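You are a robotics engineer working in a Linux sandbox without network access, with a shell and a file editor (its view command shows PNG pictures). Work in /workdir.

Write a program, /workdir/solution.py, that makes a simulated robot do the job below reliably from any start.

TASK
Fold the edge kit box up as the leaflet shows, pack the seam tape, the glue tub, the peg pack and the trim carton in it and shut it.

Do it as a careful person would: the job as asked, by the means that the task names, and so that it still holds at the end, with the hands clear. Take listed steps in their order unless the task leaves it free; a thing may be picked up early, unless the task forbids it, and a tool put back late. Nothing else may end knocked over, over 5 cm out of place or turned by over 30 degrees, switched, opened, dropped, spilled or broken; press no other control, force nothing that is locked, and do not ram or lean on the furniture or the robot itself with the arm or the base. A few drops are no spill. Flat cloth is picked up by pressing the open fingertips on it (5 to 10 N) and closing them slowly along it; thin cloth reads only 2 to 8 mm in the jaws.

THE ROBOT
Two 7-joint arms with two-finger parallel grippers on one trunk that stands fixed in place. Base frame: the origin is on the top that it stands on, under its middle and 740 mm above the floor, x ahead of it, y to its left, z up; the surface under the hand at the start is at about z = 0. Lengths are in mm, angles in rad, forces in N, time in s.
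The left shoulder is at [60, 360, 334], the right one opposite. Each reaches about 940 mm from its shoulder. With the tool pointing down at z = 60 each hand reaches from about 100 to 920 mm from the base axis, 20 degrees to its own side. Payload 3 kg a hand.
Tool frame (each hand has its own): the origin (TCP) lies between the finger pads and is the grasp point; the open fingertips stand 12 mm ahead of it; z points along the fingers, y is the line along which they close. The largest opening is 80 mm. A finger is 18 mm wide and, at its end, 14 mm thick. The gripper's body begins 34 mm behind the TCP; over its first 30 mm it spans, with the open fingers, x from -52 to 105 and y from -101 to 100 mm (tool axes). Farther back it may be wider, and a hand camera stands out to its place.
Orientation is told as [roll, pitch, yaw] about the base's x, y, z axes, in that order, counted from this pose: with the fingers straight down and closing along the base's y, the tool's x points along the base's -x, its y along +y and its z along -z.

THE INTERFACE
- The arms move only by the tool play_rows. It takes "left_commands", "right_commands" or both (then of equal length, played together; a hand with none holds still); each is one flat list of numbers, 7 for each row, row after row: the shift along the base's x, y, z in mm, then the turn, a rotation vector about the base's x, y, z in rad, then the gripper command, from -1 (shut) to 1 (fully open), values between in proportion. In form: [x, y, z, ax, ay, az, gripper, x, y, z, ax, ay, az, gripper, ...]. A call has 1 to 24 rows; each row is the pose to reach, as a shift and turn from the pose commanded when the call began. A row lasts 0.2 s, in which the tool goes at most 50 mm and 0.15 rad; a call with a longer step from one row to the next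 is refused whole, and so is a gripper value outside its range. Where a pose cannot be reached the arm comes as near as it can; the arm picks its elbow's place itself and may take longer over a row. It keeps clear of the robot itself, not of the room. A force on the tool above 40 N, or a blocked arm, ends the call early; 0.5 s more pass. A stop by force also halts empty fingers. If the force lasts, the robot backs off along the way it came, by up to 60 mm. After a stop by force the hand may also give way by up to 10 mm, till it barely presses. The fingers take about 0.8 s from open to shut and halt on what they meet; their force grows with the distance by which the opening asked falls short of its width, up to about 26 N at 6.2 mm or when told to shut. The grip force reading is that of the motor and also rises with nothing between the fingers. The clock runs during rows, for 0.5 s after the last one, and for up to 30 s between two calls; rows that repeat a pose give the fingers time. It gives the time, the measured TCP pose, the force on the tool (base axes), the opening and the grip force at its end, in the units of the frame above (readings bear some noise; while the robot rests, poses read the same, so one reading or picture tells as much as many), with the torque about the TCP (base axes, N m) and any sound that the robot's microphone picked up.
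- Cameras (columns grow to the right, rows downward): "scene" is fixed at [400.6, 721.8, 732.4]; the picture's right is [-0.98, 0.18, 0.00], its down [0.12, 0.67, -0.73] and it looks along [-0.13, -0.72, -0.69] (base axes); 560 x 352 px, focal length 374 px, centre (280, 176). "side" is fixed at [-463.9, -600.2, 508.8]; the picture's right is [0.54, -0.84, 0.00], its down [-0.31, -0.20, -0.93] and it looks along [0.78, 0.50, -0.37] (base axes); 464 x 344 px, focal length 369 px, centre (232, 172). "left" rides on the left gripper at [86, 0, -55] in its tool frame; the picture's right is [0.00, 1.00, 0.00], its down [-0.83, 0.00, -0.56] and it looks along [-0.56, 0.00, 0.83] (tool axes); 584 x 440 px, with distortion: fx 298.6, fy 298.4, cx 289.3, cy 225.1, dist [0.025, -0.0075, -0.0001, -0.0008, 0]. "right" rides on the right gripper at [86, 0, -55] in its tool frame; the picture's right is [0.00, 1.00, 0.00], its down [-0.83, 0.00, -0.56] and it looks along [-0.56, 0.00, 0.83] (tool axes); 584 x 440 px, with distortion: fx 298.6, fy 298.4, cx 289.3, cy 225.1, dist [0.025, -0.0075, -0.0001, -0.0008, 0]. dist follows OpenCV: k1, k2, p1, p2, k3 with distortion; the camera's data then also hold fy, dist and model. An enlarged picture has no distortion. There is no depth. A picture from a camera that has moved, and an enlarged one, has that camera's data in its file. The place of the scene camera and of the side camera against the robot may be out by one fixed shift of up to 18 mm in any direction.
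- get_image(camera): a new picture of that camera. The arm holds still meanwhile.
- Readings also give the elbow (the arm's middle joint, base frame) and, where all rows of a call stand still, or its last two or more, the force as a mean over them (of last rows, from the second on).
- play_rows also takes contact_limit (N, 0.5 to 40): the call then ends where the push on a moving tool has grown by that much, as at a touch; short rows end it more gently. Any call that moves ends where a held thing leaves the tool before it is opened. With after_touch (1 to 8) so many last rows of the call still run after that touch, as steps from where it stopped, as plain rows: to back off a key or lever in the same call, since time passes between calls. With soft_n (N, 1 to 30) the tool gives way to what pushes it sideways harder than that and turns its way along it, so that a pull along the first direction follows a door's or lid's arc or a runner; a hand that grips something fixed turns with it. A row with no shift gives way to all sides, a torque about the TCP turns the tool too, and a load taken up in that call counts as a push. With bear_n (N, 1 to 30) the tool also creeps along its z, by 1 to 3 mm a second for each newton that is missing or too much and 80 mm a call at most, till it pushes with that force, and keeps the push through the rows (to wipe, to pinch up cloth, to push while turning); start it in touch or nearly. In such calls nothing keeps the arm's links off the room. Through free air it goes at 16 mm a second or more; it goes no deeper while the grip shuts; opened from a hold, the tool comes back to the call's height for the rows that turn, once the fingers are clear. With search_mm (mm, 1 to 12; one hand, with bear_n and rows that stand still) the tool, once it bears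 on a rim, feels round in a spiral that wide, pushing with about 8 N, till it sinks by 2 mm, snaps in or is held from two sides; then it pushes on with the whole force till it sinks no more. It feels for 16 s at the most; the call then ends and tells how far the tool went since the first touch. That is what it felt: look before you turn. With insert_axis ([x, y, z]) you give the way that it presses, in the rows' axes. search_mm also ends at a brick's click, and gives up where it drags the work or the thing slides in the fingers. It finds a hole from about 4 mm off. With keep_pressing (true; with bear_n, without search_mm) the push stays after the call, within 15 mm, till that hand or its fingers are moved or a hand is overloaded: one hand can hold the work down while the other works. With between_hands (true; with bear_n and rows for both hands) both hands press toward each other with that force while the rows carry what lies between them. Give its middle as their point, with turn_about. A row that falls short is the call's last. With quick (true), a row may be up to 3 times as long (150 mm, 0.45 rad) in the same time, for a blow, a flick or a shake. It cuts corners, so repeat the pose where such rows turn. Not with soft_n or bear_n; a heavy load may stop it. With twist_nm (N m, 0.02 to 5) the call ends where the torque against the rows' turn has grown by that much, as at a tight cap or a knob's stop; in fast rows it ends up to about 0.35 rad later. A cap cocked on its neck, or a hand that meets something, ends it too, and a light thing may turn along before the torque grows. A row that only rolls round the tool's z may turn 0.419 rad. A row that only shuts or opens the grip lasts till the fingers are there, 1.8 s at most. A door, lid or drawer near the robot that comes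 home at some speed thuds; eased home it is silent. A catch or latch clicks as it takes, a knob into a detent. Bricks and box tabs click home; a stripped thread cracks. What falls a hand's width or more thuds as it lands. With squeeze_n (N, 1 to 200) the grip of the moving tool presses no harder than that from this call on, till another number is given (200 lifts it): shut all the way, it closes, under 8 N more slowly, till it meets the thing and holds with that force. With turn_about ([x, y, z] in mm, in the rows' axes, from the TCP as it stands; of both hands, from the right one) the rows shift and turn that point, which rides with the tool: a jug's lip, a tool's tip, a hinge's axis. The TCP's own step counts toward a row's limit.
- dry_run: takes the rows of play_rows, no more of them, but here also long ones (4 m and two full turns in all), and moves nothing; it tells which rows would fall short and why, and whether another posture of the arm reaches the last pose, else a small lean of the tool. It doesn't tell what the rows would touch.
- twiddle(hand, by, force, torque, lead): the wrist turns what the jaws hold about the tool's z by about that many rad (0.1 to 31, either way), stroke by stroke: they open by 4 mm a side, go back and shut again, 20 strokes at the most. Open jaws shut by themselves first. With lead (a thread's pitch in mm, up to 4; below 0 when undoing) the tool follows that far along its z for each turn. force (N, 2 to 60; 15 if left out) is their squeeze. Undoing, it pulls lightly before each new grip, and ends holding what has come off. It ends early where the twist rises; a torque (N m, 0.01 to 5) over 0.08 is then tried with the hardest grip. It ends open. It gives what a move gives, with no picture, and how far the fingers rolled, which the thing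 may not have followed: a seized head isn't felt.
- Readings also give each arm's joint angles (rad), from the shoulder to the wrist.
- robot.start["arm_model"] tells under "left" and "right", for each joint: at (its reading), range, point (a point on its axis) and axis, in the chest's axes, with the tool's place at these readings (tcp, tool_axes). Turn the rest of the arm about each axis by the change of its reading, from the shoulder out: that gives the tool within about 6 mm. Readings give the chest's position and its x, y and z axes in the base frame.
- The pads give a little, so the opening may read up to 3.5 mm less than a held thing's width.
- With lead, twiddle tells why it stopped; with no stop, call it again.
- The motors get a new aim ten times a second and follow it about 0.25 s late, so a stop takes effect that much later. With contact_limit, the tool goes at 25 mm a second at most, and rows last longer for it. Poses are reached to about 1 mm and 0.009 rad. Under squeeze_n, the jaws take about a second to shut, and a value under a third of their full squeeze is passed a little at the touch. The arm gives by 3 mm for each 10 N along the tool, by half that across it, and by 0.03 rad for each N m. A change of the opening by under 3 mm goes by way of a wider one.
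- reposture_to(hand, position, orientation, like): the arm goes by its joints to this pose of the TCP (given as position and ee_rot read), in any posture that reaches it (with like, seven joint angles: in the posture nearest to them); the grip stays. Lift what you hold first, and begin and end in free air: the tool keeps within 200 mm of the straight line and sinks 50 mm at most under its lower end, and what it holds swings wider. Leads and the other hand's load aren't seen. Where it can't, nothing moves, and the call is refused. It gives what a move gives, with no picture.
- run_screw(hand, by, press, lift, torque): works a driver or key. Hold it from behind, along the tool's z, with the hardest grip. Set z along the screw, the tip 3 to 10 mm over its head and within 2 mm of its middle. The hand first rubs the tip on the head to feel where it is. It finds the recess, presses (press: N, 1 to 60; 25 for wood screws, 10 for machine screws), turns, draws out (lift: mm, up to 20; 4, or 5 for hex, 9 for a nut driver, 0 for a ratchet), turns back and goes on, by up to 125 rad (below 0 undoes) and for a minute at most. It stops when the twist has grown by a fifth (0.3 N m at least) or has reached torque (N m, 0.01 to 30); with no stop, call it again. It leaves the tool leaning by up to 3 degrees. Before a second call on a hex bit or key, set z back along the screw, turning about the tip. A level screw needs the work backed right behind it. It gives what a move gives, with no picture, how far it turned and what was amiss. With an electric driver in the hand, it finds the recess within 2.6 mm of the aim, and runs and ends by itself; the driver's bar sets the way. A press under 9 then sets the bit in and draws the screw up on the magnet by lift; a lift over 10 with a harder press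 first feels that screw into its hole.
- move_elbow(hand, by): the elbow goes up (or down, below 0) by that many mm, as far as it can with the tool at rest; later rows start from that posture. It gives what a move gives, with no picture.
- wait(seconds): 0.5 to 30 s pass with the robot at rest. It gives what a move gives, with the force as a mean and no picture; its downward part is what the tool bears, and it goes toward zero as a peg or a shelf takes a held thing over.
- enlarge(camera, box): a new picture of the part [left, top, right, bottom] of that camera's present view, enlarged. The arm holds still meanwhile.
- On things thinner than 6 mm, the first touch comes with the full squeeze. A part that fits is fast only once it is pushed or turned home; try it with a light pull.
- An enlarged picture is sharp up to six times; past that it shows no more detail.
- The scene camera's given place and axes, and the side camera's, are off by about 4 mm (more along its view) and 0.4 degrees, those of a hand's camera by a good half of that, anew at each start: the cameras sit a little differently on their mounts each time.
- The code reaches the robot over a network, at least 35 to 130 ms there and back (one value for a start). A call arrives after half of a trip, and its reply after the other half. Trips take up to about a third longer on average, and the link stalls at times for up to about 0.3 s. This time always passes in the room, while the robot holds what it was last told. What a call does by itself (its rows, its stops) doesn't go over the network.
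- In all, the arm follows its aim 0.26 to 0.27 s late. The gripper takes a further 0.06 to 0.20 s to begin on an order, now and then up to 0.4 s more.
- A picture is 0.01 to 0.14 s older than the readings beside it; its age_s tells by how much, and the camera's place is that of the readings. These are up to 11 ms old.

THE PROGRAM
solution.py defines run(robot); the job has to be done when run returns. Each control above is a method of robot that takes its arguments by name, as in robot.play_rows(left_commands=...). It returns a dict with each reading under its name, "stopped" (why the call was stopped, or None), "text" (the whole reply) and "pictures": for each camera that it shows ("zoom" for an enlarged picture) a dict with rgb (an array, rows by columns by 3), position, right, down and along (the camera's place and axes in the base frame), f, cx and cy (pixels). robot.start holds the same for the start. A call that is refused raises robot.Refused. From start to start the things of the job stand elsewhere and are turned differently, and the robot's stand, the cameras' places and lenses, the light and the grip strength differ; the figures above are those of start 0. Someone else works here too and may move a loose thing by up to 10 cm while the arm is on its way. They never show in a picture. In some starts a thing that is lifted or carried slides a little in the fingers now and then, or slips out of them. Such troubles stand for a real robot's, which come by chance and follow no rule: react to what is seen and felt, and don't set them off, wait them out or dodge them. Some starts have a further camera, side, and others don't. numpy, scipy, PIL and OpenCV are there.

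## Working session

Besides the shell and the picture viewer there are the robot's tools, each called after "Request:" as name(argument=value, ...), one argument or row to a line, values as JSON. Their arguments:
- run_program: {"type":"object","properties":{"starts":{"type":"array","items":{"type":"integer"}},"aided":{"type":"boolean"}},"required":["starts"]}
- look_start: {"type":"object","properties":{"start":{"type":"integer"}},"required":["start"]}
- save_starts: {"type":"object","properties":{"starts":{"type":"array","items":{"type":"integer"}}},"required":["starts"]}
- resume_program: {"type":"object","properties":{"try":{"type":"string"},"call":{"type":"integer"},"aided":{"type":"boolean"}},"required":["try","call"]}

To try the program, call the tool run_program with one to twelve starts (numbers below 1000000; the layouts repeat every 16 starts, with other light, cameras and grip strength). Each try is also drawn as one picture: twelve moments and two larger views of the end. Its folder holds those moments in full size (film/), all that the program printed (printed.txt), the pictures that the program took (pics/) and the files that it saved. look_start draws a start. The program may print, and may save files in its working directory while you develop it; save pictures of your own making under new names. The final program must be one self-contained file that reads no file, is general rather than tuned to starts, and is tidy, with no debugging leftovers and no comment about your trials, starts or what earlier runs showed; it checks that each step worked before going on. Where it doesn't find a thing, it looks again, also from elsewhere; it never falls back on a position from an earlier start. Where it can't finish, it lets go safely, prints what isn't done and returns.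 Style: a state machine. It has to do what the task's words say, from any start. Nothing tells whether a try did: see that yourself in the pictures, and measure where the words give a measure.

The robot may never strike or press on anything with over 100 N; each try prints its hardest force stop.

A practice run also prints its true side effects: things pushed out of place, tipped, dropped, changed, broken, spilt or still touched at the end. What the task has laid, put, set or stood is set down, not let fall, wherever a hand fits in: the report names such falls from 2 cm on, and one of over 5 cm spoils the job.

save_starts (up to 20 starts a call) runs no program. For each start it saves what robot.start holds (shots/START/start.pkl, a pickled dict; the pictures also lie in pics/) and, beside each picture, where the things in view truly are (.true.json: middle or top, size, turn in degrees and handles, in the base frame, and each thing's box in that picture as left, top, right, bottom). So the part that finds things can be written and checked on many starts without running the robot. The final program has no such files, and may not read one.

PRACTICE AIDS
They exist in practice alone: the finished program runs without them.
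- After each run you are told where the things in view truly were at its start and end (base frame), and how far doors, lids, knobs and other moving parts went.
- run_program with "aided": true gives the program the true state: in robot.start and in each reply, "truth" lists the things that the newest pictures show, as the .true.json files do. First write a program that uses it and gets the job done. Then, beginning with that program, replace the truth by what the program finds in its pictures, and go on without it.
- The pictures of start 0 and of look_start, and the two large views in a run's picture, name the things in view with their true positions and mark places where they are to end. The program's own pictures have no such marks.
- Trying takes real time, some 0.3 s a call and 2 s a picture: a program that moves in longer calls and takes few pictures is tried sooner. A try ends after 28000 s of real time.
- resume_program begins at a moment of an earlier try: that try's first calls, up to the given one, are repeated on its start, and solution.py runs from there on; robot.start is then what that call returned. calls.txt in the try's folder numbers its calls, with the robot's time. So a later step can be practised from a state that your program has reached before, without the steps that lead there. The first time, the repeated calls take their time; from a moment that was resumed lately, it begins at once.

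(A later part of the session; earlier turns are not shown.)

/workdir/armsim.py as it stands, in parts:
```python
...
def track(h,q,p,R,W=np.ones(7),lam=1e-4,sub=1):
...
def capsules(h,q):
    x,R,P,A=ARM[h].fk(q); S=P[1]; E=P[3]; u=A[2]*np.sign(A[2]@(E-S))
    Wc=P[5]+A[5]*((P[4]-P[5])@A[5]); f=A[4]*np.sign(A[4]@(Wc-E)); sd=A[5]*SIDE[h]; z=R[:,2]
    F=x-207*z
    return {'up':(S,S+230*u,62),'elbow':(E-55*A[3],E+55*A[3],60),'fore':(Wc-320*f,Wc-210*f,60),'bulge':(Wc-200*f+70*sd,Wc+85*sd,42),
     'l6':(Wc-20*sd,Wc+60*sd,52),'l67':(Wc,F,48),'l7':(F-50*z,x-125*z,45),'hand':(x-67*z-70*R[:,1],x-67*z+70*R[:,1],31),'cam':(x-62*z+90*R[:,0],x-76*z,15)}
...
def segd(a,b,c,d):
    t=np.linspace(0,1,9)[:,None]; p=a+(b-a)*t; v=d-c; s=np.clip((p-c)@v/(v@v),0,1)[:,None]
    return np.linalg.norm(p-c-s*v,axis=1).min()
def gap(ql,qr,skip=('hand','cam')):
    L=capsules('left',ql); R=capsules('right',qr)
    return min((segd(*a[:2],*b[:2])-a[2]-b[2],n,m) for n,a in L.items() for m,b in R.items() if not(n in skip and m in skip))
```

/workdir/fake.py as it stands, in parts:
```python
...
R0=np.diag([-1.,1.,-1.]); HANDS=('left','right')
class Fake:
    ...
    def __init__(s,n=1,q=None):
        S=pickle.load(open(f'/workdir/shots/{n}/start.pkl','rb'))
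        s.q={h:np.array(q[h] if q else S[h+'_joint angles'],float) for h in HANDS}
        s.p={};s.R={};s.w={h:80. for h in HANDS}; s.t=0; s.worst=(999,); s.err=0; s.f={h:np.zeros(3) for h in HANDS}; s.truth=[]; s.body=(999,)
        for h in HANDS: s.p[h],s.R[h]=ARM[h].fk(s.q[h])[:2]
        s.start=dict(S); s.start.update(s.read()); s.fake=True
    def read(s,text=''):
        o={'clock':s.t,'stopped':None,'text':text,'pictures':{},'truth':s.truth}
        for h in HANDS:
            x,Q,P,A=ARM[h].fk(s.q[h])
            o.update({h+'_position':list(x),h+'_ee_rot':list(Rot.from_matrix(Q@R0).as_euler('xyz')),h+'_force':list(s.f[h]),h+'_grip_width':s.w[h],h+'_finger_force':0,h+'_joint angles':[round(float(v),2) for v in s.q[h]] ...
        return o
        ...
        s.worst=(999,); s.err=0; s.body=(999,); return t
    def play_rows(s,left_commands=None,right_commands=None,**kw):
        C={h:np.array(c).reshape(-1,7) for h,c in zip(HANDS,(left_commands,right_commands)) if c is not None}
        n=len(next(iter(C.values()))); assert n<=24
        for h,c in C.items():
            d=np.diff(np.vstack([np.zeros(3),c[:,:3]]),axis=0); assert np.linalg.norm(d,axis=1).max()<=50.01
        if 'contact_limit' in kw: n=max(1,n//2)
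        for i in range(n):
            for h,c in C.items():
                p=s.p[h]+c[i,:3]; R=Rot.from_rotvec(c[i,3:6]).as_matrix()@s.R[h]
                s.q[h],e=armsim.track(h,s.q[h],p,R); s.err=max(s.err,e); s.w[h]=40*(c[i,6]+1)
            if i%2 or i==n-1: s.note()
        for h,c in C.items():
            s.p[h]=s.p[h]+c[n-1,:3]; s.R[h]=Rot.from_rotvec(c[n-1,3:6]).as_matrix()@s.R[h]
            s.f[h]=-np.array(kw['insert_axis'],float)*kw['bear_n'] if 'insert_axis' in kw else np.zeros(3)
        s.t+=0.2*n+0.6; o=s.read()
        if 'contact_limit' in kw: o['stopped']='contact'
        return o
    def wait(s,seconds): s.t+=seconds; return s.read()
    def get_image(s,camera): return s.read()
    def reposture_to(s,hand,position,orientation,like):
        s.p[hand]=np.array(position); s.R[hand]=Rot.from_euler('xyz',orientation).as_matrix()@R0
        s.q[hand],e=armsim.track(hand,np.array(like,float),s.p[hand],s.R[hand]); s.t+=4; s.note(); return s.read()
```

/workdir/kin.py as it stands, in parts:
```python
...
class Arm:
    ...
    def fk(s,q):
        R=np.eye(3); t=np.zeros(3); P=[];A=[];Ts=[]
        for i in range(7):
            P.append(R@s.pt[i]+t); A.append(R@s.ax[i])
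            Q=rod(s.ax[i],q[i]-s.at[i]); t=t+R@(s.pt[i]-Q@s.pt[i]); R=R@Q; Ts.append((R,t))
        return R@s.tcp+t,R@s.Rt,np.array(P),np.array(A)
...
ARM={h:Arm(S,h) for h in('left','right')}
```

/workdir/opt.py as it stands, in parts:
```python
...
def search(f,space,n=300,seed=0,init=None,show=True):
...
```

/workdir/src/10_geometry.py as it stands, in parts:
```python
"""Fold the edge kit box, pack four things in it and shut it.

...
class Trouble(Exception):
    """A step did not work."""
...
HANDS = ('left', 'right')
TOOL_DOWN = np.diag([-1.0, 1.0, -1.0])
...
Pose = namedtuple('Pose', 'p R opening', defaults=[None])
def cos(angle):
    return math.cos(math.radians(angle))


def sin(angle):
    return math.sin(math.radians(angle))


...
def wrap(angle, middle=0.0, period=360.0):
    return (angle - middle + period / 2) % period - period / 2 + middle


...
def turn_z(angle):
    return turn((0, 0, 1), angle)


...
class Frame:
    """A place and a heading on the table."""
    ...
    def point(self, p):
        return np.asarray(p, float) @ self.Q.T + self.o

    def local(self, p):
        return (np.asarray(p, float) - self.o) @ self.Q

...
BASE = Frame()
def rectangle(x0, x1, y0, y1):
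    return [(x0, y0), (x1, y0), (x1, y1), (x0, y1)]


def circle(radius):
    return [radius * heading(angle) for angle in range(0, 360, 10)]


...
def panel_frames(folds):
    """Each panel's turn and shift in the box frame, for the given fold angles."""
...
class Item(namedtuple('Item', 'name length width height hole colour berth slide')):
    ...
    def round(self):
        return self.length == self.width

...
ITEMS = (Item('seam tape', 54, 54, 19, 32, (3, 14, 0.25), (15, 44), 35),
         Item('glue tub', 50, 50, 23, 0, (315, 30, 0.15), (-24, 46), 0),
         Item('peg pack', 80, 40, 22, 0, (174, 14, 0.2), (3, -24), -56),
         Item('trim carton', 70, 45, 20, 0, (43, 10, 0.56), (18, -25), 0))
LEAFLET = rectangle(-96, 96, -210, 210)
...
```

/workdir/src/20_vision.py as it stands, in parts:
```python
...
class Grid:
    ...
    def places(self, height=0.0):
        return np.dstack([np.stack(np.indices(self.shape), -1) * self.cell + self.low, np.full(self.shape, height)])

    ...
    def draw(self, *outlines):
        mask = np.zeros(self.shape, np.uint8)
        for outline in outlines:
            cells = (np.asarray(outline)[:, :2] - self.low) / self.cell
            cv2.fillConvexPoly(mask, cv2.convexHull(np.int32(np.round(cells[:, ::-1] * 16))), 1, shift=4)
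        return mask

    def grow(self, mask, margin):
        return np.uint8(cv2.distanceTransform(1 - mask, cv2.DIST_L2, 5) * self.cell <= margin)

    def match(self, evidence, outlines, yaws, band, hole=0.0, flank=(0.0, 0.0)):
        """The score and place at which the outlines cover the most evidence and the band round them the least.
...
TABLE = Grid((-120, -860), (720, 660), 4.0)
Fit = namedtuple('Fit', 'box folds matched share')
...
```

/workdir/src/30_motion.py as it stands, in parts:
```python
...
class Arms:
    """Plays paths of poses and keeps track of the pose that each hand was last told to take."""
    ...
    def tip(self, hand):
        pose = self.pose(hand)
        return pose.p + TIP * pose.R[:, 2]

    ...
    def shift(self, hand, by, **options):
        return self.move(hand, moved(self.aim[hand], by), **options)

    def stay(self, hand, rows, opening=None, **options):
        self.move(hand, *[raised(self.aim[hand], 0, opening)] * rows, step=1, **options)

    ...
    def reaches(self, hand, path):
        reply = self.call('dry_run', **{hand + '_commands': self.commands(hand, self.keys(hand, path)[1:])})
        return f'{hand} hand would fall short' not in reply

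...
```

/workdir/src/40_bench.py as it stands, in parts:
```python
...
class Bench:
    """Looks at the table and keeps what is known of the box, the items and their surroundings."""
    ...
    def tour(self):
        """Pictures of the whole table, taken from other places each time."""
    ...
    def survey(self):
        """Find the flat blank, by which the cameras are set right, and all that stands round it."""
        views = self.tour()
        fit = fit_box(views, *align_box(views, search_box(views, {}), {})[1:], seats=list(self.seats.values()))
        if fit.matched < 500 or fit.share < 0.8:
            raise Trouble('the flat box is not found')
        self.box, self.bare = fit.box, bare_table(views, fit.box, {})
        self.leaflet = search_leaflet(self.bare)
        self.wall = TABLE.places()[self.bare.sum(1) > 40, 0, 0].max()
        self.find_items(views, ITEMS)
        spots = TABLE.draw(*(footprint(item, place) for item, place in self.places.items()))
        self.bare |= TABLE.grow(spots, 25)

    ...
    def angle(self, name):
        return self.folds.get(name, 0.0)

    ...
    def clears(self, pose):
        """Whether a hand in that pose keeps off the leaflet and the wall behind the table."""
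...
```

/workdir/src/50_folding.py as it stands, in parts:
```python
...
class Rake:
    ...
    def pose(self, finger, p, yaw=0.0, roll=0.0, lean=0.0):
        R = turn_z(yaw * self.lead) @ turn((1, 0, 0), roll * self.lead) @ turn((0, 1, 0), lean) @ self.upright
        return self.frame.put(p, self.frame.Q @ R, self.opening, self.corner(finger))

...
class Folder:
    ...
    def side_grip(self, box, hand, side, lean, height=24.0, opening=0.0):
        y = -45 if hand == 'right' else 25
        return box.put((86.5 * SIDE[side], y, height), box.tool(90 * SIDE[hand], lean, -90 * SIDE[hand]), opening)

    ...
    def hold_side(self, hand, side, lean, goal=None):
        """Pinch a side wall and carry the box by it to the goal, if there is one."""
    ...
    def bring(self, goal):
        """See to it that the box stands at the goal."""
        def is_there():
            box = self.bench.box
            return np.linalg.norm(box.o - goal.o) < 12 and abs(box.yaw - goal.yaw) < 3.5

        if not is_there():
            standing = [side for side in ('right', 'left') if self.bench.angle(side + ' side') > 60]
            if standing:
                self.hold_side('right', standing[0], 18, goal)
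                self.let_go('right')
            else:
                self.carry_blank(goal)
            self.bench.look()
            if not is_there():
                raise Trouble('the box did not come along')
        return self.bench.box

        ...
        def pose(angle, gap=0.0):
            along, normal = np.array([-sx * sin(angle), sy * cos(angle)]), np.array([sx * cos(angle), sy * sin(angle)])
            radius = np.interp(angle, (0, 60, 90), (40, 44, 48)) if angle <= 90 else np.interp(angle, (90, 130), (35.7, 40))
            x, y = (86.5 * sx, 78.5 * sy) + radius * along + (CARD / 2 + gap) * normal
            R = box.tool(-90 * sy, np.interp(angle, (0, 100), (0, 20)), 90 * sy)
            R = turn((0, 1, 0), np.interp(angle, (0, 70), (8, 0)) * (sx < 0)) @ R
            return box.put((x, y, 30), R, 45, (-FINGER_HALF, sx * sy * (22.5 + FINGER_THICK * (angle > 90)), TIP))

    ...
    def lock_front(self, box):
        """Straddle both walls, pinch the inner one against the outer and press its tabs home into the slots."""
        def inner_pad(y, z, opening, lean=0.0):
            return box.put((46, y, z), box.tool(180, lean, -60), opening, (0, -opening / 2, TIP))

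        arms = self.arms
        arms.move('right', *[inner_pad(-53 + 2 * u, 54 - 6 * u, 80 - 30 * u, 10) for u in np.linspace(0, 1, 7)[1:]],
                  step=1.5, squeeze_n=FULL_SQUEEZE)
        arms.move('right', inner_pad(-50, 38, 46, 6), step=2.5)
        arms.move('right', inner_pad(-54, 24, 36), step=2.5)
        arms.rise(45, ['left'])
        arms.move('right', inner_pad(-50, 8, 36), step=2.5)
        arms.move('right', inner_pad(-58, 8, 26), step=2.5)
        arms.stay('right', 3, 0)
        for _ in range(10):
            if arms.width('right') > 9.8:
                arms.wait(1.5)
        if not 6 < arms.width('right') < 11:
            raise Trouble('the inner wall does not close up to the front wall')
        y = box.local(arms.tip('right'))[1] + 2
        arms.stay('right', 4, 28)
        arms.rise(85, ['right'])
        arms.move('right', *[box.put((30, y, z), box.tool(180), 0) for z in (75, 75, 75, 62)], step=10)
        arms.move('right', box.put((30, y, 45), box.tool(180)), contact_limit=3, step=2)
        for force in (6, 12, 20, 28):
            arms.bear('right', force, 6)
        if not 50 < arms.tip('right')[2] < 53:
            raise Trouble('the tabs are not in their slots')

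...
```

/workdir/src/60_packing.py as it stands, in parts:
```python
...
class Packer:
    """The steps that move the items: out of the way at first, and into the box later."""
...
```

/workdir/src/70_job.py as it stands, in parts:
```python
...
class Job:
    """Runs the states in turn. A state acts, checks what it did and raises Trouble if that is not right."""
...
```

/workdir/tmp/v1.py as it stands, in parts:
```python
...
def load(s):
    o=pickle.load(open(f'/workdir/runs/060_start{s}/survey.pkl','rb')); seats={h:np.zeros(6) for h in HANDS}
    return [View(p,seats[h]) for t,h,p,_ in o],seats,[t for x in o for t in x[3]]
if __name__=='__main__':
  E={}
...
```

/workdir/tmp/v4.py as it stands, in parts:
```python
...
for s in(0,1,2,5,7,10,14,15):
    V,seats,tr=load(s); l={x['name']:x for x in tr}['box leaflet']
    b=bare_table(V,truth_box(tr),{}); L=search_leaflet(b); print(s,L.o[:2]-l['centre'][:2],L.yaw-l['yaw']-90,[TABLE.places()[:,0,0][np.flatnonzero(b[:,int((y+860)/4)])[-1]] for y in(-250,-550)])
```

```bash
cd /workdir; cat > dev.py <<'EOT'


# ================================================================ development logging (not part of the final program)
import pickle, time, sys, base64, zlib, traceback
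np.set_printoptions(precision=1, suppress=True, linewidth=220)
D_ = dict(n=0, t=0.0, known={}, things={}, t0=time.time(), box=None, job=None, pics=[], cpu=0.0, tilt=0, notes=[])
LOG_ = open('log.txt', 'w')
RENAME_ = {'lid flap': 'flap', 'left lid wing': 'left wing', 'right lid wing': 'right wing'}
RESUME_ = None
STOP_AT_ = None


def log(*a):
    print(*a, file=LOG_, flush=True)


def ab_(n):
    return 'LID' if n == 'lid' else 'FL' if n == 'flap' else ''.join(w[0] for w in n.split()).upper()


def v_(v, d=1):
    return '(' + ','.join(f'{x:.{d}f}' for x in v) + ')'


def fr_(f):
    return f'({f.o[0]:.1f},{f.o[1]:.1f},{f.yaw:.1f})'


def remember_(reply):
    truth = reply.get('truth') or []
    changed = {}
    for x in truth:
        if 'now' in x:
            n = RENAME_.get(x['name'][13:], x['name'][13:])
            if abs(D_['known'].get(n, 0) - x['now']) >= 1:
                changed[n] = x['now']
            D_['known'][n] = x['now']
        elif 'centre' in x:
            D_['things'][x['name']] = x
    b = [x for x in truth if x['name'] == 'edge kit box']
    if b:
        box = Frame(*b[0]['centre'][:2], b[0]['yaw'])
        D_['tilt'] = b[0]['tilt']
        C = {'right side': (111, 0), 'left side': (-111, 0), 'front wall': (0, -106), 'back wall': (0, 106), 'lid': (0, 207),
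             'wall top': (0, -134), 'flap': (0, 303.4)}
        T = panel_frames(D_['known'])
        a, w = [(0, 0)], [b[0]['centre'][:2]]
        for x in truth:
            n = RENAME_.get(x['name'][13:], x['name'][13:])
            if n in C:
                a.append((T[n][0] @ [*C[n], 1.5] + T[n][1])[:2]); w.append(x['centre'][:2])
        if len(a) > 3:
            a, w = np.array(a, float), np.array(w, float)
            a0, w0 = a - a.mean(0), w - w.mean(0)
            yaw = math.degrees(math.atan2((a0[:, 0] * w0[:, 1] - a0[:, 1] * w0[:, 0]).sum(), (a0 * w0).sum()))
            box = Frame(*(w.mean(0) - turn_z(yaw)[:2, :2] @ a.mean(0)), yaw)
        D_['box'] = box
    return changed


HB_ = {'body': ((0, 0, -67), (20, 102, 33)), 'mid': ((0, 0, -72), (31, 55, 28)), 'small': ((-40, 0, -61), (12, 18, 19)),
       'cam': ((90, 0, -62), (15, 18, 18)), 'brk': ((50, 0, -76), (30, 8, 12))}


def hand_sdf_(P, pose):
    L = (P - pose.p) @ pose.R
    o = {}
    for n, (c, h) in HB_.items():
        q = np.abs(L - c) - h
        o[n] = (np.linalg.norm(np.maximum(q, 0), axis=1) + np.minimum(q.max(1), 0)).min()
    o['wrist'] = (np.linalg.norm(L - np.c_[np.zeros((len(L), 2)), np.clip(L[:, 2], -225, -135)], axis=1) - 46).min()
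    n = min(o, key=o.get)
    return o[n], n


def hp_():
    o = []
    for c, h in HB_.values():
        G = np.array(np.meshgrid(*[np.linspace(-v, v, max(2, int(v / 6) + 1)) for v in h])).reshape(3, -1).T
        o.append(G[(np.abs(np.abs(G) - h) < 1e-6).sum(1) >= 2] + c)
    o.append([(46 * math.cos(a), 46 * math.sin(a), z) for a in np.arange(0, 6.28, 0.4) for z in range(-260, -100, 25)])
    return np.vstack(o)


HP_ = hp_()


def where_():
    f, names = sys._getframe(2), []
    while f:
        c = f.f_code
        s = f.f_locals.get('self')
        if isinstance(s, (Folder, Packer, Bench, Job)) and c.co_name not in ('run',) and not c.co_name.endswith('_'):
            names.append(f'{c.co_name}:{f.f_lineno - c.co_firstlineno}')
        f = f.f_back
    return '<'.join(names[:2])


plain_call_ = Arms.call


def call_(self, control, **arguments):
    at = where_()
    try:
        reply = plain_call_(self, control, **arguments)
    except Trouble as e:
        log(D_['n'], at, 'REFUSED', str(e)[:300])
        raise
    D_['n'] += 1
    D_['t'] = reply.get('clock', D_['t'])
    changed = remember_(reply)
    angles = ' '.join(f'{ab_(k)}={v:.0f}' for k, v in changed.items())
    if control == 'dry_run':
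        log(D_['n'], at, 'dry', [(k, str(v)[:160]) for k, v in reply.items() if 'short' in k])
    elif control == 'get_image':
        D_['pics'].append((D_['n'], arguments['camera']))
        if angles:
            log(D_['n'], at, 'img |', angles)
    else:
        X = D_['box'] or (D_['job'].bench.box if D_['job'] else None) or BASE
        in_base = 'lower' in at and 'pack' not in at or any(w in at for w in ('take', 'park', 'fetch', 'tour', 'set_down'))
        F = BASE if in_base else X
        s, poses = '', {}
        for h in HANDS:
            R = Rotation.from_euler('xyz', reply[h + '_ee_rot']).as_matrix() @ TOOL_DOWN
            poses[h] = Pose(np.array(reply[h + '_position'], float), R)
            force = np.array(reply.get(h + '_mean force', reply[h + '_force']), float)
            if h + '_commands' in arguments or arguments.get('hand') == h or np.linalg.norm(force) > 1.8:
                s += f' {h[0].upper()}{v_(F.local(poses[h].p + 12 * R[:, 2]))}'
                s += f' F{v_(force @ F.Q)}' if np.linalg.norm(force) > 1.0 else ''
                s += f' w{reply[h + "_grip_width"]:.1f}'
        for h, o in (HANDS, HANDS[::-1]):
            d, n = hand_sdf_(HP_ @ poses[o].R.T + poses[o].p, poses[h])
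            if d < 10:
                s += f' !{h}.{n}-hand {d:.0f}'
        text, stop = reply['text'], reply['stopped']
        notes = [m for m in re.findall(r'heard: [^\n]*|out of reach[^\n]{0,80}|leant on[^\n]{0,60}', text)]
        if stop:
            notes.append('touch' if 'as much as was asked' in stop else 'STOP ' + stop[:150])
        b = D_['box']
        log(D_['n'], f't{D_["t"]:.0f}', at, control if control != 'play_rows' else '', s, '|', angles,
            (fr_(b) + (f' tilt{D_["tilt"]}' if D_['tilt'] else '')) if b and not in_base else '', *notes)
    return reply


Arms.call = call_
plain_find_ = Bench.find_box
plain_fit_ = fit_box


def fit_box(*a, **k):
    D_['fit'] = plain_fit_(*a, **k)
    return D_['fit']


def compare_(bench, tag):
    T, f = D_['box'], D_['fit']
    s = f'  FIT {tag} {fr_(f.box)} n{f.matched} {f.share:.2f}'
    if T:
        s += f' err{v_([*T.local(f.box.o)[:2], f.box.yaw - T.yaw])}'
    s += ' ' + ' '.join(f'{ab_(k)}={v:.0f}/{D_["known"].get(k, 0):.0f}' for k, v in f.folds.items() if k not in bench.locked)
    log(s)


def find_box_(self, views):
    before = dict(box=(*self.box.o[:2], self.box.yaw), folds=dict(self.folds), hoped=dict(self.hoped), locked=set(self.locked),
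                  seats={h: s.copy() for h, s in self.seats.items()}, pics=D_['pics'][-len(views):], known=dict(D_['known']),
                  true=D_['box'] and (*D_['box'].o[:2], D_['box'].yaw), at=where_())
    t = time.process_time()
    ok = plain_find_(self, views)
    compare_(self, f'{"ok" if ok else "FAILED"} {time.process_time() - t:.1f}s')
    D_.setdefault('looks', []).append(before)
    pickle.dump(D_['looks'], open('looks.pkl', 'wb'))
    return ok


Bench.find_box = find_box_
plain_fit_item_ = fit_item


def fit_item(view, item, near, foot=0.0, **k):
    score, place = plain_fit_item_(view, item, near, foot, **k)
    x = D_['things'].get(item.name)
    s = f'  SPOT {item.name} {score:.2f} {fr_(place)} moved{v_((place.o - near.o)[:2])}'
    if x:
        s += f' err{v_(place.o[:2] - x["centre"][:2])} {0 if item.round else wrap(place.yaw - x["yaw"], 0, 180):.0f} z{x["foot_top_z"]} tilt{x["tilt"]}'
    if foot:
        s += f' inbox{v_(D_["job"].bench.box.local(place.o)[:2])}'
    log(s, 'pic', D_['pics'][-1:])
    return score, place


def snapshot_(job):
    b, p = job.bench, job.packer
    fr = lambda f: f and (*map(float, f.o[:2]), float(f.yaw))
    return dict(n=D_['n'], t=D_['t'], state=job.state, box=fr(b.box), folds={k: float(v) for k, v in b.folds.items()},
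                hoped={k: float(v) for k, v in b.hoped.items()},
                locked=sorted(b.locked), places={i.name: fr(f) for i, f in b.places.items()},
                bare=None if b.bare is None else np.packbits(b.bare).tobytes(), leaflet=fr(b.leaflet),
                wall=b.wall and float(b.wall), seats={h: s.tolist() for h, s in b.seats.items()},
                packed=[i.name for i in p.packed], known=dict(D_['known']), tours=b.tours)


def restore_(job, s):
    b, p, I = job.bench, job.packer, {i.name: i for i in ITEMS}
    job.state, b.box, b.folds, b.hoped, b.locked = s['state'], Frame(*s['box']), s['folds'], s['hoped'], set(s['locked'])
    b.places = {I[n]: Frame(*f) for n, f in s['places'].items()}
    b.bare = np.unpackbits(np.frombuffer(s['bare'], np.uint8))[:TABLE.shape[0] * TABLE.shape[1]].reshape(TABLE.shape).copy()
    b.leaflet, b.wall, b.tours = Frame(*s['leaflet']), s['wall'], s['tours']
    b.seats = {h: np.array(v) for h, v in s['seats'].items()}
    p.packed = [I[n] for n in s['packed']]
    D_['known'].update(s['known'])
    D_['n'] += s['n']


class Quit_(Exception):
    pass


def run(robot):
    if RESUME_:
        robot.start = robot.wait(seconds=0.5)
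        D_['n'] += 1
    job = D_['job'] = Job(robot)
    remember_(robot.start)
    if RESUME_:
        restore_(job, pickle.loads(zlib.decompress(base64.b64decode(RESUME_))))
    snaps = []

    def wrapped(name, state):
        def step_():
            if name == STOP_AT_:
                raise Quit_
            snaps.append(snapshot_(job))
            pickle.dump(snaps, open('snaps.pkl', 'wb'))
            log(f'=== {name} | call {D_["n"]} t{D_["t"]:.0f} real {time.time() - D_["t0"]:.0f}')
            try:
                state()
            except Trouble as e:
                log(f'*** TROUBLE in {name}: {e}')
                raise
            if name == 'find everything':
                compare_(job.bench, 'survey')
                log('  leaflet', fr_(job.bench.leaflet), 'wall', job.bench.wall, *[f'{i.name}{fr_(f)}' for i, f in job.bench.places.items()])
        return step_

    job.states = {name: wrapped(name, state) for name, state in job.states.items()}
    plain_recover = job.recover

    def recover_():
        try:
            plain_recover()
        except Trouble as e:
            log(f'*** TROUBLE in recovery: {e}')
            raise

    job.recover = recover_
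    try:
        job.run()
    except Quit_:
        pass
    except Exception:
        log('*** CRASH', traceback.format_exc())
        print(traceback.format_exc()[-600:])
    log(f'=== END state={job.state} call {D_["n"]} t{D_["t"]:.0f} real {time.time() - D_["t0"]:.0f}')
EOT
cat > fake2.py <<'EOT'
"""Kinematic dry run of the whole program: python errors, reach, arm gaps, clearances."""
import sys,glob,json,re,math,pickle,os
import numpy as np
sys.path.insert(0,'/workdir')
import armsim
from fake import Fake,HANDS as H2,R0
from kin import ARM
from scipy.spatial.transform import Rotation as Rot
os.makedirs('/workdir/tmp/fk',exist_ok=True); os.chdir('/workdir/tmp/fk')
parts=sorted(glob.glob('/workdir/src/[1-7]*.py'))
src=''.join((open(p).read() if '30_' in p or '70_' in p else open(p).read().replace('raise Trouble(','fake_warn(')) for p in parts)+open('/workdir/dev.py').read()
open('fk_src.py','w').write(src)
WARN=[]
def fake_warn(m):
    if re.search('between the fingers|missed|close up|not in their slots',m): return
    print('   WARN',m)
    if 'no room' in m or 'no hand' in m: raise Trouble(m)
exec(compile(src,'/workdir/tmp/fk/fk_src.py','exec'))
def truth(n):
    T={}
    for f in glob.glob(f'/workdir/shots/{n}/pics/*.true.json'):
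        d=json.load(open(f))
        for x in d if isinstance(d,list) else d['things']: T[x['name']]=x
    return T
class Fake2(Fake):
    def __init__(s,n):
        super().__init__(n); s.T=truth(n); s.marks={}; s.start['truth']=[]
    def mark(s,key,d,limit,what=''):
        if d<limit:
            k=(s.at.split('<')[0],key)
            if k not in s.marks or d<s.marks[k][0]: s.marks[k]=(d,what,s.at)
    def note(s):
        g=armsim.gap(s.q['left'],s.q['right']); s.mark('arms',g[0],5,'/'.join(g[1:]))
        P={h:Pose(*ARM[h].fk(s.q[h])[:2]) for h in H2}
        lf=s.T['box leaflet']; LF=Frame(*lf['centre'][:2],wrap(lf['yaw']+90,0,180))
        for h,o in(H2,H2[::-1]):
            pts=HP_@P[h].R.T+P[h].p
            if np.linalg.norm(P[h].p-P[o].p)<330:
                d,n=hand_sdf_(pts,P[o]); s.mark('hands',d,8,f'{o}.{n}')
            pts=np.vstack([pts,[P[h].p+P[h].R@(x,y*(s.w[h]/2+t),z) for x in(-9,9) for y in(-1,1) for t,z in((12,12),(26,-20))]])
            x,y,z=LF.local(pts).T
            d=np.maximum(np.maximum(np.abs(y)-210,(np.abs(x)-96*(1-z/265))*0.94),z-265).min(); s.mark('leaflet',d,12,h)
            s.mark('wall',s.wall-pts[:,0].max(),5,h)
            s.mark('mast',np.linalg.norm(pts[:,:2]-(0,-15),axis=1).min()-47,10,h)
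            for sy in(1,-1): s.mark('base',np.linalg.norm(pts[:,:2]-(60,360*sy),axis=1).min()-80,5,h)
            for n,(a,b,r) in armsim.capsules(h,s.q[h]).items():
                s.mark('mast-arm',armsim.segd(a,b,np.array([0,-15.,0]),np.array([0,-15.,700]))-r-25,5,h+'.'+n)
                if n in('fore','bulge','l6','l67','elbow'):
                    x,y,z=LF.local(np.linspace(a,b,5)).T
                    s.mark('leaflet-arm',np.maximum(np.maximum(np.abs(y)-210,(np.abs(x)-96*(1-z/265))*0.94),z-265).min()-r,8,h+'.'+n)
            job=D_['job']
            if job and job.bench.box is not None:
                for it,pl in job.bench.places.items():
                    if it in job.packer.packed or re.search('take|lower|set_down|park|fetch|release|pack|slide',s.at): continue
                    L=pl.local(pts); q=np.abs(L-(0,0,it.height/2))-(it.length/2,it.width/2,it.height/2)
                    s.mark('item',np.linalg.norm(np.maximum(q,0),axis=1).min(),10,h+' '+it.name)
    def play_rows(s,**kw):
        s.at=where_(); touch=re.match('hold_down|lift_edge|carry_blank|lock_front|lower:5',s.at)
        for h in H2:
            c=kw.get(h+'_commands')
            if c:
                c=np.array(c).reshape(-1,7); Rs=Rot.from_rotvec(np.vstack([np.zeros(3),c[:,3:6]]))
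                assert (Rs[1:]*Rs[:-1].inv()).magnitude().max()<=0.15, s.at
        if 'contact_limit' in kw and not touch: kw.pop('contact_limit')
        s.err=0; o=super().play_rows(**kw); s.mark('reach',-s.err,-1)
        if o['stopped']: o['stopped']='changed by as much as was asked'
        return o
    def reposture_to(s,**kw): s.at=where_(); print('   reposture',kw['hand']); return super().reposture_to(**kw)
    def dry_run(s,**kw):
        (k,c),=kw.items(); h=k.split('_')[0]; c=np.array(c).reshape(-1,7); q=s.q[h].copy(); p0,Ra=s.p[h],s.R[h]; o={'text':''}
        for row in c:
            p1=s.p[h]+row[:3]; Rb=Rot.from_rotvec(row[3:6]).as_matrix()@s.R[h]; w=Rot.from_matrix(Rb@Ra.T).as_rotvec()
            for u in np.linspace(0,1,9)[1:]: q,e=armsim.track(h,q,p0+u*(p1-p0),Rot.from_rotvec(u*w).as_matrix()@Ra)
            if e>1.5: o[h+' hand would fall short']=e
            p0,Ra=p1,Rb
        return o
    def get_image(s,camera): return {'pictures':{camera:None}}
def survey(self):
    self.tour(); r=self.arms.robot; T=r.T; b=T['edge kit box']; self.box=Frame(*b['centre'][:2],b['yaw'])
    lf=T['box leaflet']; self.leaflet=Frame(*lf['centre'][:2],wrap(lf['yaw']+90,0,180)); self.wall=r.wall
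    for it in ITEMS: self.places[it]=Frame(*T[it.name]['centre'][:2],0 if it.round else wrap(T[it.name]['yaw'],0,180))
    P=TABLE.places(); bare=(P[...,0]<r.wall)&(P[...,1]<600)
    bolt=[x for n,x in T.items() if n not in[i.name for i in ITEMS] and 'edge kit' not in n and 'leaflet' not in n and 'size' in x]
    ob=[Frame(*x['centre'][:2],x['yaw']).point([(*p,0) for p in rectangle(-x['size'][0]/2,x['size'][0]/2,-x['size'][1]/2,x['size'][1]/2)]) for x in bolt]
    if r.show: print([(x['name'],x['centre'],x['size'],x['yaw']) for x in bolt])
    edge=min([x['centre'][1]-85 for x in bolt if x['centre'][1]<-300 and x['size'][0]*x['size'][1]>40000] or [-860]); bare&=P[...,1]>edge
    ob+=[self.leaflet.point([(*p,0) for p in LEAFLET])]+[Frame(60,y).point([(*p,0) for p in circle(85)]) for y in(360,-360)]
    self.bare=np.uint8(bare)&(1-TABLE.grow(TABLE.draw(*ob),8))
    D_['fit']=Fit(self.box,{},0,0)
def find_box(self,views): self.folds={**self.folds,**self.hoped}; self.hoped={}; return True
Bench.survey=survey; Bench.find_box=find_box; Bench.view=lambda self,h:None; Packer.spot=lambda self,*a:True; Bench.find_items=lambda *a:None
if __name__=='__main__':
    STOP_AT_=os.environ.get('STOP')
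    for n in map(int,sys.argv[1:]):
        r=Fake2(n); r.wall=670 if n==10 else 705; r.show=os.environ.get('SHOW'); D_['job']=None; print('## layout',n); run(r)
        job=D_['job']; print('   t',round(r.t),*[f'{i.name}{fr_(f)}' for i,f in job.bench.places.items()])
        for (at,key),(d,what,full) in r.marks.items(): print(f'   {key} {d:.0f} {what} @ {full}')
EOT
time SHOW=1 python3 fake2.py 1
```

```text
## layout 1
   reposture left
   reposture right
[]
   reposture right
   reposture right
   reposture right
   reposture right
   reposture left
   reposture right
   reposture left
   reposture right
   reposture left
   reposture left
   reposture right
   reposture left
   reposture right
   reposture left
   reposture right
   reposture right
   reposture right
   reposture right
   reposture right
   reposture right
   reposture left
   reposture right
The box is folded, packed and shut.
   t 938 seam tape(378.1,-33.4,78.0) glue tub(306.1,-16.0,78.0) peg pack(263.2,-78.5,78.0) trim carton(332.4,-94.2,78.0)
   reach -10  @ take:3<fetch:7
   leaflet 11 right @ take:9<fetch:7
   leaflet 11 right @ take:11<fetch:7
   leaflet 11 right @ take:14<fetch:7
   arms 4 bulge/l6 @ lift_edge:10<crease:8
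   arms 4 bulge/l6 @ lift_edge:12<crease:8
   arms -7 bulge/l6 @ lift_edge:14<crease:8
   arms -7 bulge/l6 @ lift_edge:17<crease:8
   arms -4 bulge/l6 @ lift_edge:21<crease:8
   arms -17 bulge/l6 @ crease:12<fold_side:4
   arms -15 bulge/l6 @ crease:14<fold_side:4
   arms -7 bulge/bulge @ turn_ear:13<fold_front_ear:3
   arms -18 bulge/bulge @ turn_ear:15<fold_front_ear:3
   arms -13 bulge/bulge @ turn_ear:18<fold_front_ear:3
   arms -13 bulge/bulge @ turn_ear:19<fold_front_ear:3
   arms -12 bulge/bulge @ let_go:1<fold_front_ear:4
   arms -4 bulge/bulge @ look:2<fold_front_ear:5
   leaflet 5 right @ lift_edge:8<roll_front:16
   leaflet 5 right @ lift_edge:9<roll_front:16
   leaflet 5 right @ lift_edge:10<roll_front:16
   leaflet 7 right @ lift_edge:12<roll_front:16
   leaflet 5 right @ lift_edge:14<roll_front:16
   leaflet 7 right @ lift_edge:17<roll_front:16
   leaflet 8 right @ lift_edge:21<roll_front:16
   hands -11 right.body @ look:2<fold_front:7
   leaflet -30 right @ hold_side:6<bring:9
   leaflet -30 right @ hold_side:7<bring:9
   leaflet -30 right @ hold_side:10<bring:9
   leaflet -30 right @ let_go:1<bring:10
   leaflet -23 right @ look:2<bring:13
   leaflet -9 right @ hold_side:5<bring:9
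   leaflet 7 right @ raise_lid:15<raise_back_wall:2
   leaflet 7 right @ raise_lid:16<raise_back_wall:2
   leaflet 7 right @ raise_lid:17<raise_back_wall:2
   leaflet 7 right @ raise_back_wall:5
   leaflet 7 right @ raise_back_wall:6
   leaflet 7 right @ shut_lid:19
real	0m10.271s
user	0m10.160s
sys	0m0.128s
```

```bash
cd /workdir; python3 - <<'E'
import re
p='src/50_folding.py'; s=open(p).read()
s=s.replace("""            standing = [side for side in ('right', 'left') if self.bench.angle(side + ' side') > 60]
            if standing:
                self.hold_side('right', standing[0], 18, goal)
""","""            standing = [(side, lean) for side, lean in (('right', 18), ('left', 23))
                        if self.bench.angle(side + ' side') > 60]
            if standing:
                side, lean = max(standing, key=lambda grip: all(
                    self.bench.clears(self.side_grip(box, 'right', *grip)) for box in (self.bench.box, goal)))
                self.hold_side('right', side, lean, goal)
""")
s=s.replace("""        y = box.local(arms.tip('right'))[1] + 2
        arms.stay('right', 4, 28)
""","""        y = box.local(arms.tip('right'))[1] + 2
        arms.stay('right', 4, 28)
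        arms.shift('left', box.Q @ (0, 100, 60))
""")
open(p,'w').write(s)
p='fake2.py'; s=open(p).read()
s=s.replace("print('   reposture',kw['hand']); ","")
s=s.replace("k=(s.at.split('<')[0],key)","k=(re.sub(r':\\d+','',s.at)+'|'+D_['job'].state,key)")
s=s.replace("s.mark('arms',g[0],5,","s.mark('arms',g[0],-19,")
s=s.replace("print(f'   {key} {d:.0f} {what} @ {full}')","print(f'   {key} {d:.0f} {what} @ {full} |{at.split(\"|\")[1]}')")
open(p,'w').write(s)
E
(python3 fake2.py 0 2 3 4 5 6 7 > tmp/f1.txt &  python3 fake2.py 8 9 10 11 12 13 14 15 > tmp/f2.txt; wait); cat tmp/f1.txt tmp/f2.txt | cut -c1-170
```

```text
## layout 0
The box is folded, packed and shut.
   t 1066 seam tape(378.1,-33.4,78.0) glue tub(306.1,-16.0,78.0) peg pack(263.2,-78.5,78.0) trim carton(332.4,-94.2,78.0)
   leaflet 11 left @ tour:4<survey:1 |find everything
   mast-arm -32 left.bulge @ take:3<fetch:7 |clear the table
   base -7 left @ take:14<fetch:7 |clear the table
   hands -22 right.wrist @ carry_blank:6<bring:15 |fold up the left side
   leaflet -2 right @ lift_edge:8<crease:8 |fold up the right side
   leaflet 5 right @ turn_ear:13<fold_front_ear:3 |turn in the right front ear
   leaflet 12 right @ lift_edge:21<roll_front:16 |roll and lock the front wall
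   leaflet -6 right @ roll_front:17<fold_front:3 |roll and lock the front wall
   leaflet 7 right @ lock_front:6<fold_front:4 |roll and lock the front wall
   reach -100  @ look:2<fold_front:7 |roll and lock the front wall
   leaflet -11 right @ hold_side:10<fold_back_ears:1 |turn in the back ears
   leaflet 1 left @ turn_ear:13<fold_back_ears:4 |turn in the back ears
   reach -185  @ hold_side:7<bring:12 |crease the right wing
   mast-arm 5 right.fore @ hold_side:6<bring:12 |crease the right wing
   reach -144  @ let_go:1<bring:13 |crease the right wing
   reach -164  @ look:2<bring:16 |crease the right wing
   reach -99  @ look:2<bring:16 |raise the back wall
## layout 2
   WARN there is no room for the glue tub
Could not clear the table: there is no room for the glue tub.
   WARN there is no room for the glue tub
Could not clear the table: there is no room for the glue tub.
   WARN there is no room for the glue tub
Could not clear the table: there is no room for the glue tub.
   WARN there is no room for the glue tub
Could not clear the table: there is no room for the glue tub.
Not done: clear the table, fold up the left side, fold up the right side, turn in the right front ear, turn in the left front ear, roll and lock the front wall, turn in t
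   t 242 seam tape(504.0,-348.0,0.0) glue tub(256.0,-116.0,0.0) peg pack(372.0,-352.0,0.0) trim carton(592.0,-348.0,0.0)
   mast-arm -36 left.bulge @ take:3<fetch:7 |clear the table
   base -20 left @ take:14<fetch:7 |clear the table
   base -4 left @ fetch:10<move_one:13 |clear the table
## layout 3
The box is folded, packed and shut.
   t 1029 seam tape(378.1,-33.4,78.0) glue tub(306.1,-16.0,78.0) peg pack(263.2,-78.5,78.0) trim carton(332.4,-94.2,78.0)
   mast-arm -44 left.bulge @ take:3<fetch:7 |clear the table
   mast-arm -0 left.bulge @ fetch:10<move_one:13 |clear the table
   arms -50 hand/l7 @ carry_blank:6<bring:15 |fold up the left side
   hands -45 right.wrist @ carry_blank:6<bring:15 |fold up the left side
   mast-arm -56 right.bulge @ lift_edge:8<crease:8 |fold up the left side
   mast-arm -27 right.bulge @ crease:12<fold_side:4 |fold up the left side
   reach -100  @ look:2<fold_front:7 |roll and lock the front wall
## layout 4
The box is folded, packed and shut.
   t 1086 seam tape(378.1,-33.4,78.0) glue tub(306.1,-16.0,78.0) peg pack(263.2,-78.5,78.0) trim carton(332.4,-94.2,78.0)
   mast -32 right @ take:9<park:7 |clear the table
   mast-arm -6 right.bulge @ take:3<park:7 |clear the table
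   mast -32 right @ park:9<move_one:5 |clear the table
   mast-arm -6 right.cam @ park:9<move_one:5 |clear the table
   mast-arm -26 left.bulge @ take:3<fetch:7 |clear the table
   base -2 left @ take:14<fetch:7 |clear the table
   arms -72 hand/l7 @ carry_blank:6<bring:15 |fold up the left side
   hands -45 right.wrist @ carry_blank:6<bring:15 |fold up the left side
   reach -100  @ look:2<fold_front:7 |roll and lock the front wall
## layout 5
The box is folded, packed and shut.
   t 1079 seam tape(378.1,-33.4,78.0) glue tub(306.1,-16.0,78.0) peg pack(263.2,-78.5,78.0) trim carton(332.4,-94.2,78.0)
   mast-arm -18 left.bulge @ take:3<fetch:7 |clear the table
   base -62 left @ take:14<fetch:7 |clear the table
   base -37 left @ fetch:10<move_one:13 |clear the table
   arms -62 hand/l67 @ carry_blank:6<bring:15 |fold up the left side
   hands -42 right.wrist @ carry_blank:6<bring:15 |fold up the left side
   mast-arm -56 right.bulge @ lift_edge:8<crease:8 |fold up the left side
   mast-arm -27 right.bulge @ crease:12<fold_side:4 |fold up the left side
   reach -100  @ look:2<fold_front:7 |roll and lock the front wall
## layout 6
   WARN no hand reaches the peg pack
Could not clear the table: no hand reaches the peg pack.
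   WARN no hand reaches the peg pack
Could not clear the table: no hand reaches the peg pack.
   WARN no hand reaches the peg pack
Could not clear the table: no hand reaches the peg pack.
   WARN no hand reaches the peg pack
Could not clear the table: no hand reaches the peg pack.
Not done: clear the table, fold up the left side, fold up the right side, turn in the right front ear, turn in the left front ear, roll and lock the front wall, turn in t
   t 209 seam tape(252.0,-604.0,0.0) glue tub(252.0,-804.0,0.0) peg pack(79.0,-573.0,9.0) trim carton(348.0,-476.0,34.0)
   mast-arm -48 right.fore @ tour:12<survey:1 |find everything
   reach -8  @ take:3<fetch:7 |clear the table
## layout 7
   WARN there is no room for the glue tub
Could not clear the table: there is no room for the glue tub.
   WARN there is no room for the glue tub
Could not clear the table: there is no room for the glue tub.
   WARN there is no room for the glue tub
Could not clear the table: there is no room for the glue tub.
   WARN there is no room for the glue tub
Could not clear the table: there is no room for the glue tub.
Not done: clear the table, fold up the left side, fold up the right side, turn in the right front ear, turn in the left front ear, roll and lock the front wall, turn in t
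   t 186 seam tape(512.0,-248.0,0.0) glue tub(592.0,-248.0,0.0) peg pack(516.0,-172.0,0.0) trim carton(616.0,-176.0,0.0)
   mast -28 right @ take:3<park:7 |clear the table
   mast-arm -65 right.bulge @ take:8<park:7 |clear the table
   mast -27 right @ park:9<move_one:5 |clear the table
   mast-arm -61 right.bulge @ park:9<move_one:5 |clear the table
   mast-arm -33 right.elbow @ set_down:7<park:10 |clear the table
   leaflet-arm -9 right.bulge @ park:9<move_one:5 |clear the table
   leaflet-arm -10 right.bulge @ lower:5<set_down:2 |clear the table
   leaflet-arm -10 right.bulge @ release:2<set_down:3 |clear the table
   leaflet-arm -10 right.bulge @ set_down:5<park:10 |clear the table
   mast-arm -32 right.fore @ tour:12<recover:5 |clear the table
## layout 8
   WARN there is no room for the glue tub
Could not clear the table: there is no room for the glue tub.
   WARN there is no room for the glue tub
Could not clear the table: there is no room for the glue tub.
   WARN there is no room for the glue tub
Could not clear the table: there is no room for the glue tub.
   WARN there is no room for the glue tub
Could not clear the table: there is no room for the glue tub.
Not done: clear the table, fold up the left side, fold up the right side, turn in the right front ear, turn in the left front ear, roll and lock the front wall, turn in t
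   t 355 seam tape(476.0,-300.0,0.0) glue tub(632.0,-296.0,0.0) peg pack(516.0,-220.0,0.0) trim carton(616.0,-224.0,0.0)
   leaflet -1 left @ tour:4<survey:1 |find everything
   mast -28 right @ take:9<park:7 |clear the table
   mast-arm -3 right.cam @ take:9<park:7 |clear the table
   mast -27 right @ park:9<move_one:5 |clear the table
   mast-arm -3 right.cam @ park:9<move_one:5 |clear the table
   mast-arm -50 left.bulge @ take:3<fetch:7 |clear the table
   mast 1 left @ take:3<fetch:7 |clear the table
   base -22 left @ take:14<fetch:7 |clear the table
   base -12 left @ fetch:10<move_one:13 |clear the table
   mast-arm -5 left.bulge @ fetch:10<move_one:13 |clear the table
## layout 9
   WARN there is no room for the peg pack
Could not clear the table: there is no room for the peg pack.
   WARN there is no room for the peg pack
Could not clear the table: there is no room for the peg pack.
   WARN there is no room for the peg pack
Could not clear the table: there is no room for the peg pack.
   WARN there is no room for the peg pack
Could not clear the table: there is no room for the peg pack.
Not done: clear the table, fold up the left side, fold up the right side, turn in the right front ear, turn in the left front ear, roll and lock the front wall, turn in t
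   t 182 seam tape(624.0,-228.0,0.0) glue tub(332.0,-286.0,0.0) peg pack(572.0,-300.0,0.0) trim carton(536.0,-232.0,0.0)
   mast-arm -23 right.bulge @ take:3<park:7 |clear the table
   mast -2 right @ take:14<park:7 |clear the table
   mast -2 right @ park:9<move_one:5 |clear the table
## layout 10
   WARN there is no room for the glue tub
Could not clear the table: there is no room for the glue tub.
   WARN there is no room for the glue tub
Could not clear the table: there is no room for the glue tub.
   WARN there is no room for the glue tub
Could not clear the table: there is no room for the glue tub.
   WARN there is no room for the glue tub
Could not clear the table: there is no room for the glue tub.
Not done: clear the table, fold up the left side, fold up the right side, turn in the right front ear, turn in the left front ear, roll and lock the front wall, turn in t
   t 330 seam tape(552.0,-296.0,0.0) glue tub(516.0,-216.0,0.0) peg pack(516.0,-144.0,0.0) trim carton(600.0,-220.0,0.0)
   mast -44 right @ take:14<fetch:7 |clear the table
   mast-arm -66 left.bulge @ take:3<fetch:7 |clear the table
   mast -26 right @ fetch:10<move_one:13 |clear the table
   mast-arm -30 left.bulge @ fetch:10<move_one:13 |clear the table
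   base -10 left @ fetch:10<move_one:13 |clear the table
## layout 11
The box is folded, packed and shut.
   t 1005 seam tape(378.1,-33.4,78.0) glue tub(306.1,-16.0,78.0) peg pack(263.2,-78.5,78.0) trim carton(332.4,-94.2,78.0)
   hands -6 left.body @ carry_blank:6<bring:15 |fold up the left side
   leaflet -1 right @ lift_edge:8<crease:8 |fold up the right side
   leaflet 0 right @ roll_front:18<fold_front:3 |roll and lock the front wall
   leaflet 1 right @ lock_front:6<fold_front:4 |roll and lock the front wall
   reach -100  @ look:2<fold_front:7 |roll and lock the front wall
   leaflet -13 right @ hold_side:10<fold_back_ears:1 |turn in the back ears
   leaflet 11 left @ turn_ear:13<fold_back_ears:4 |turn in the back ears
   reach -185  @ hold_side:7<bring:12 |crease the right wing
   mast-arm 5 right.fore @ hold_side:6<bring:12 |crease the right wing
   reach -144  @ let_go:1<bring:13 |crease the right wing
   reach -164  @ look:2<bring:16 |crease the right wing
   reach -99  @ look:2<bring:16 |raise the back wall
## layout 12
   WARN there is no room for the glue tub
Could not clear the table: there is no room for the glue tub.
   WARN there is no room for the glue tub
Could not clear the table: there is no room for the glue tub.
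   WARN there is no room for the glue tub
Could not clear the table: there is no room for the glue tub.
   WARN there is no room for the glue tub
Could not clear the table: there is no room for the glue tub.
Not done: clear the table, fold up the left side, fold up the right side, turn in the right front ear, turn in the left front ear, roll and lock the front wall, turn in t
   t 173 seam tape(476.0,-300.0,0.0) glue tub(264.0,-124.0,0.0) peg pack(296.0,-269.0,31.0) trim carton(564.0,-300.0,0.0)
   leaflet 0 left @ tour:4<survey:1 |find everything
## layout 13
The box is folded, packed and shut.
   t 1041 seam tape(378.1,-33.4,78.0) glue tub(306.1,-16.0,78.0) peg pack(263.2,-78.5,78.0) trim carton(332.4,-94.2,78.0)
   mast-arm -1 left.bulge @ take:3<fetch:7 |clear the table
   base -37 left @ take:3<fetch:7 |clear the table
   base -11 left @ fetch:10<move_one:13 |clear the table
   arms -68 hand/l7 @ carry_blank:6<bring:15 |fold up the left side
   hands -43 right.wrist @ carry_blank:6<bring:15 |fold up the left side
   mast-arm -56 right.bulge @ lift_edge:8<crease:8 |fold up the left side
   mast-arm -27 right.bulge @ crease:12<fold_side:4 |fold up the left side
   reach -100  @ look:2<fold_front:7 |roll and lock the front wall
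   leaflet 3 right @ hold_side:6<fold_back_ears:1 |turn in the back ears
   reach -185  @ hold_side:7<bring:12 |crease the right wing
   mast-arm 5 right.fore @ hold_side:6<bring:12 |crease the right wing
   reach -144  @ let_go:1<bring:13 |crease the right wing
   reach -164  @ look:2<bring:16 |crease the right wing
   reach -99  @ look:2<bring:16 |raise the back wall
## layout 14
   WARN no hand reaches the peg pack
Could not clear the table: no hand reaches the peg pack.
   WARN no hand reaches the peg pack
Could not clear the table: no hand reaches the peg pack.
   WARN no hand reaches the peg pack
Could not clear the table: no hand reaches the peg pack.
   WARN no hand reaches the peg pack
Could not clear the table: no hand reaches the peg pack.
Not done: clear the table, fold up the left side, fold up the right side, turn in the right front ear, turn in the left front ear, roll and lock the front wall, turn in t
   t 322 seam tape(516.0,-112.0,0.0) glue tub(608.0,-172.0,0.0) peg pack(516.0,-184.0,0.0) trim carton(612.0,-248.0,0.0)
   wall -1 left @ tour:4<survey:1 |find everything
## layout 15
The box is folded, packed and shut.
   t 1017 seam tape(378.1,-33.4,78.0) glue tub(306.1,-16.0,78.0) peg pack(263.2,-78.5,78.0) trim carton(332.4,-94.2,78.0)
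   wall -16 left @ tour:4<survey:1 |find everything
   hands -41 right.wrist @ carry_blank:6<bring:15 |fold up the left side
   arms -83 l7/l7 @ carry_blank:6<bring:15 |fold up the left side
   mast-arm -56 right.bulge @ lift_edge:8<crease:8 |fold up the left side
   mast-arm -27 right.bulge @ crease:12<fold_side:4 |fold up the left side
   reach -100  @ look:2<fold_front:7 |roll and lock the front wall
   reach -185  @ hold_side:7<bring:12 |crease the right wing
   mast-arm 5 right.fore @ hold_side:6<bring:12 |crease the right wing
   reach -144  @ let_go:1<bring:13 |crease the right wing
   reach -164  @ look:2<bring:16 |crease the right wing
   reach -99  @ look:2<bring:16 |raise the back wall/workdir/tmp/fk/fk_src.py:325: RuntimeWarning: overflow encountered in multiply
  return np.uint8(cv2.distanceTransform(1 - mask, cv2.DIST_L2, 5) * self.cell <= margin)
/workdir/armsim.py:14: RuntimeWarning: divide by zero encountered in scalar divide
  dq*=min(1,0.1/np.abs(dq).max()); q=np.clip(q+dq,lo,hi)
/workdir/tmp/fk/fk_src.py:325: RuntimeWarning: overflow encountered in multiply
  return np.uint8(cv2.distanceTransform(1 - mask, cv2.DIST_L2, 5) * self.cell <= margin)
/workdir/armsim.py:14: RuntimeWarning: divide by zero encountered in scalar divide
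  dq*=min(1,0.1/np.abs(dq).max()); q=np.clip(q+dq,lo,hi)
```

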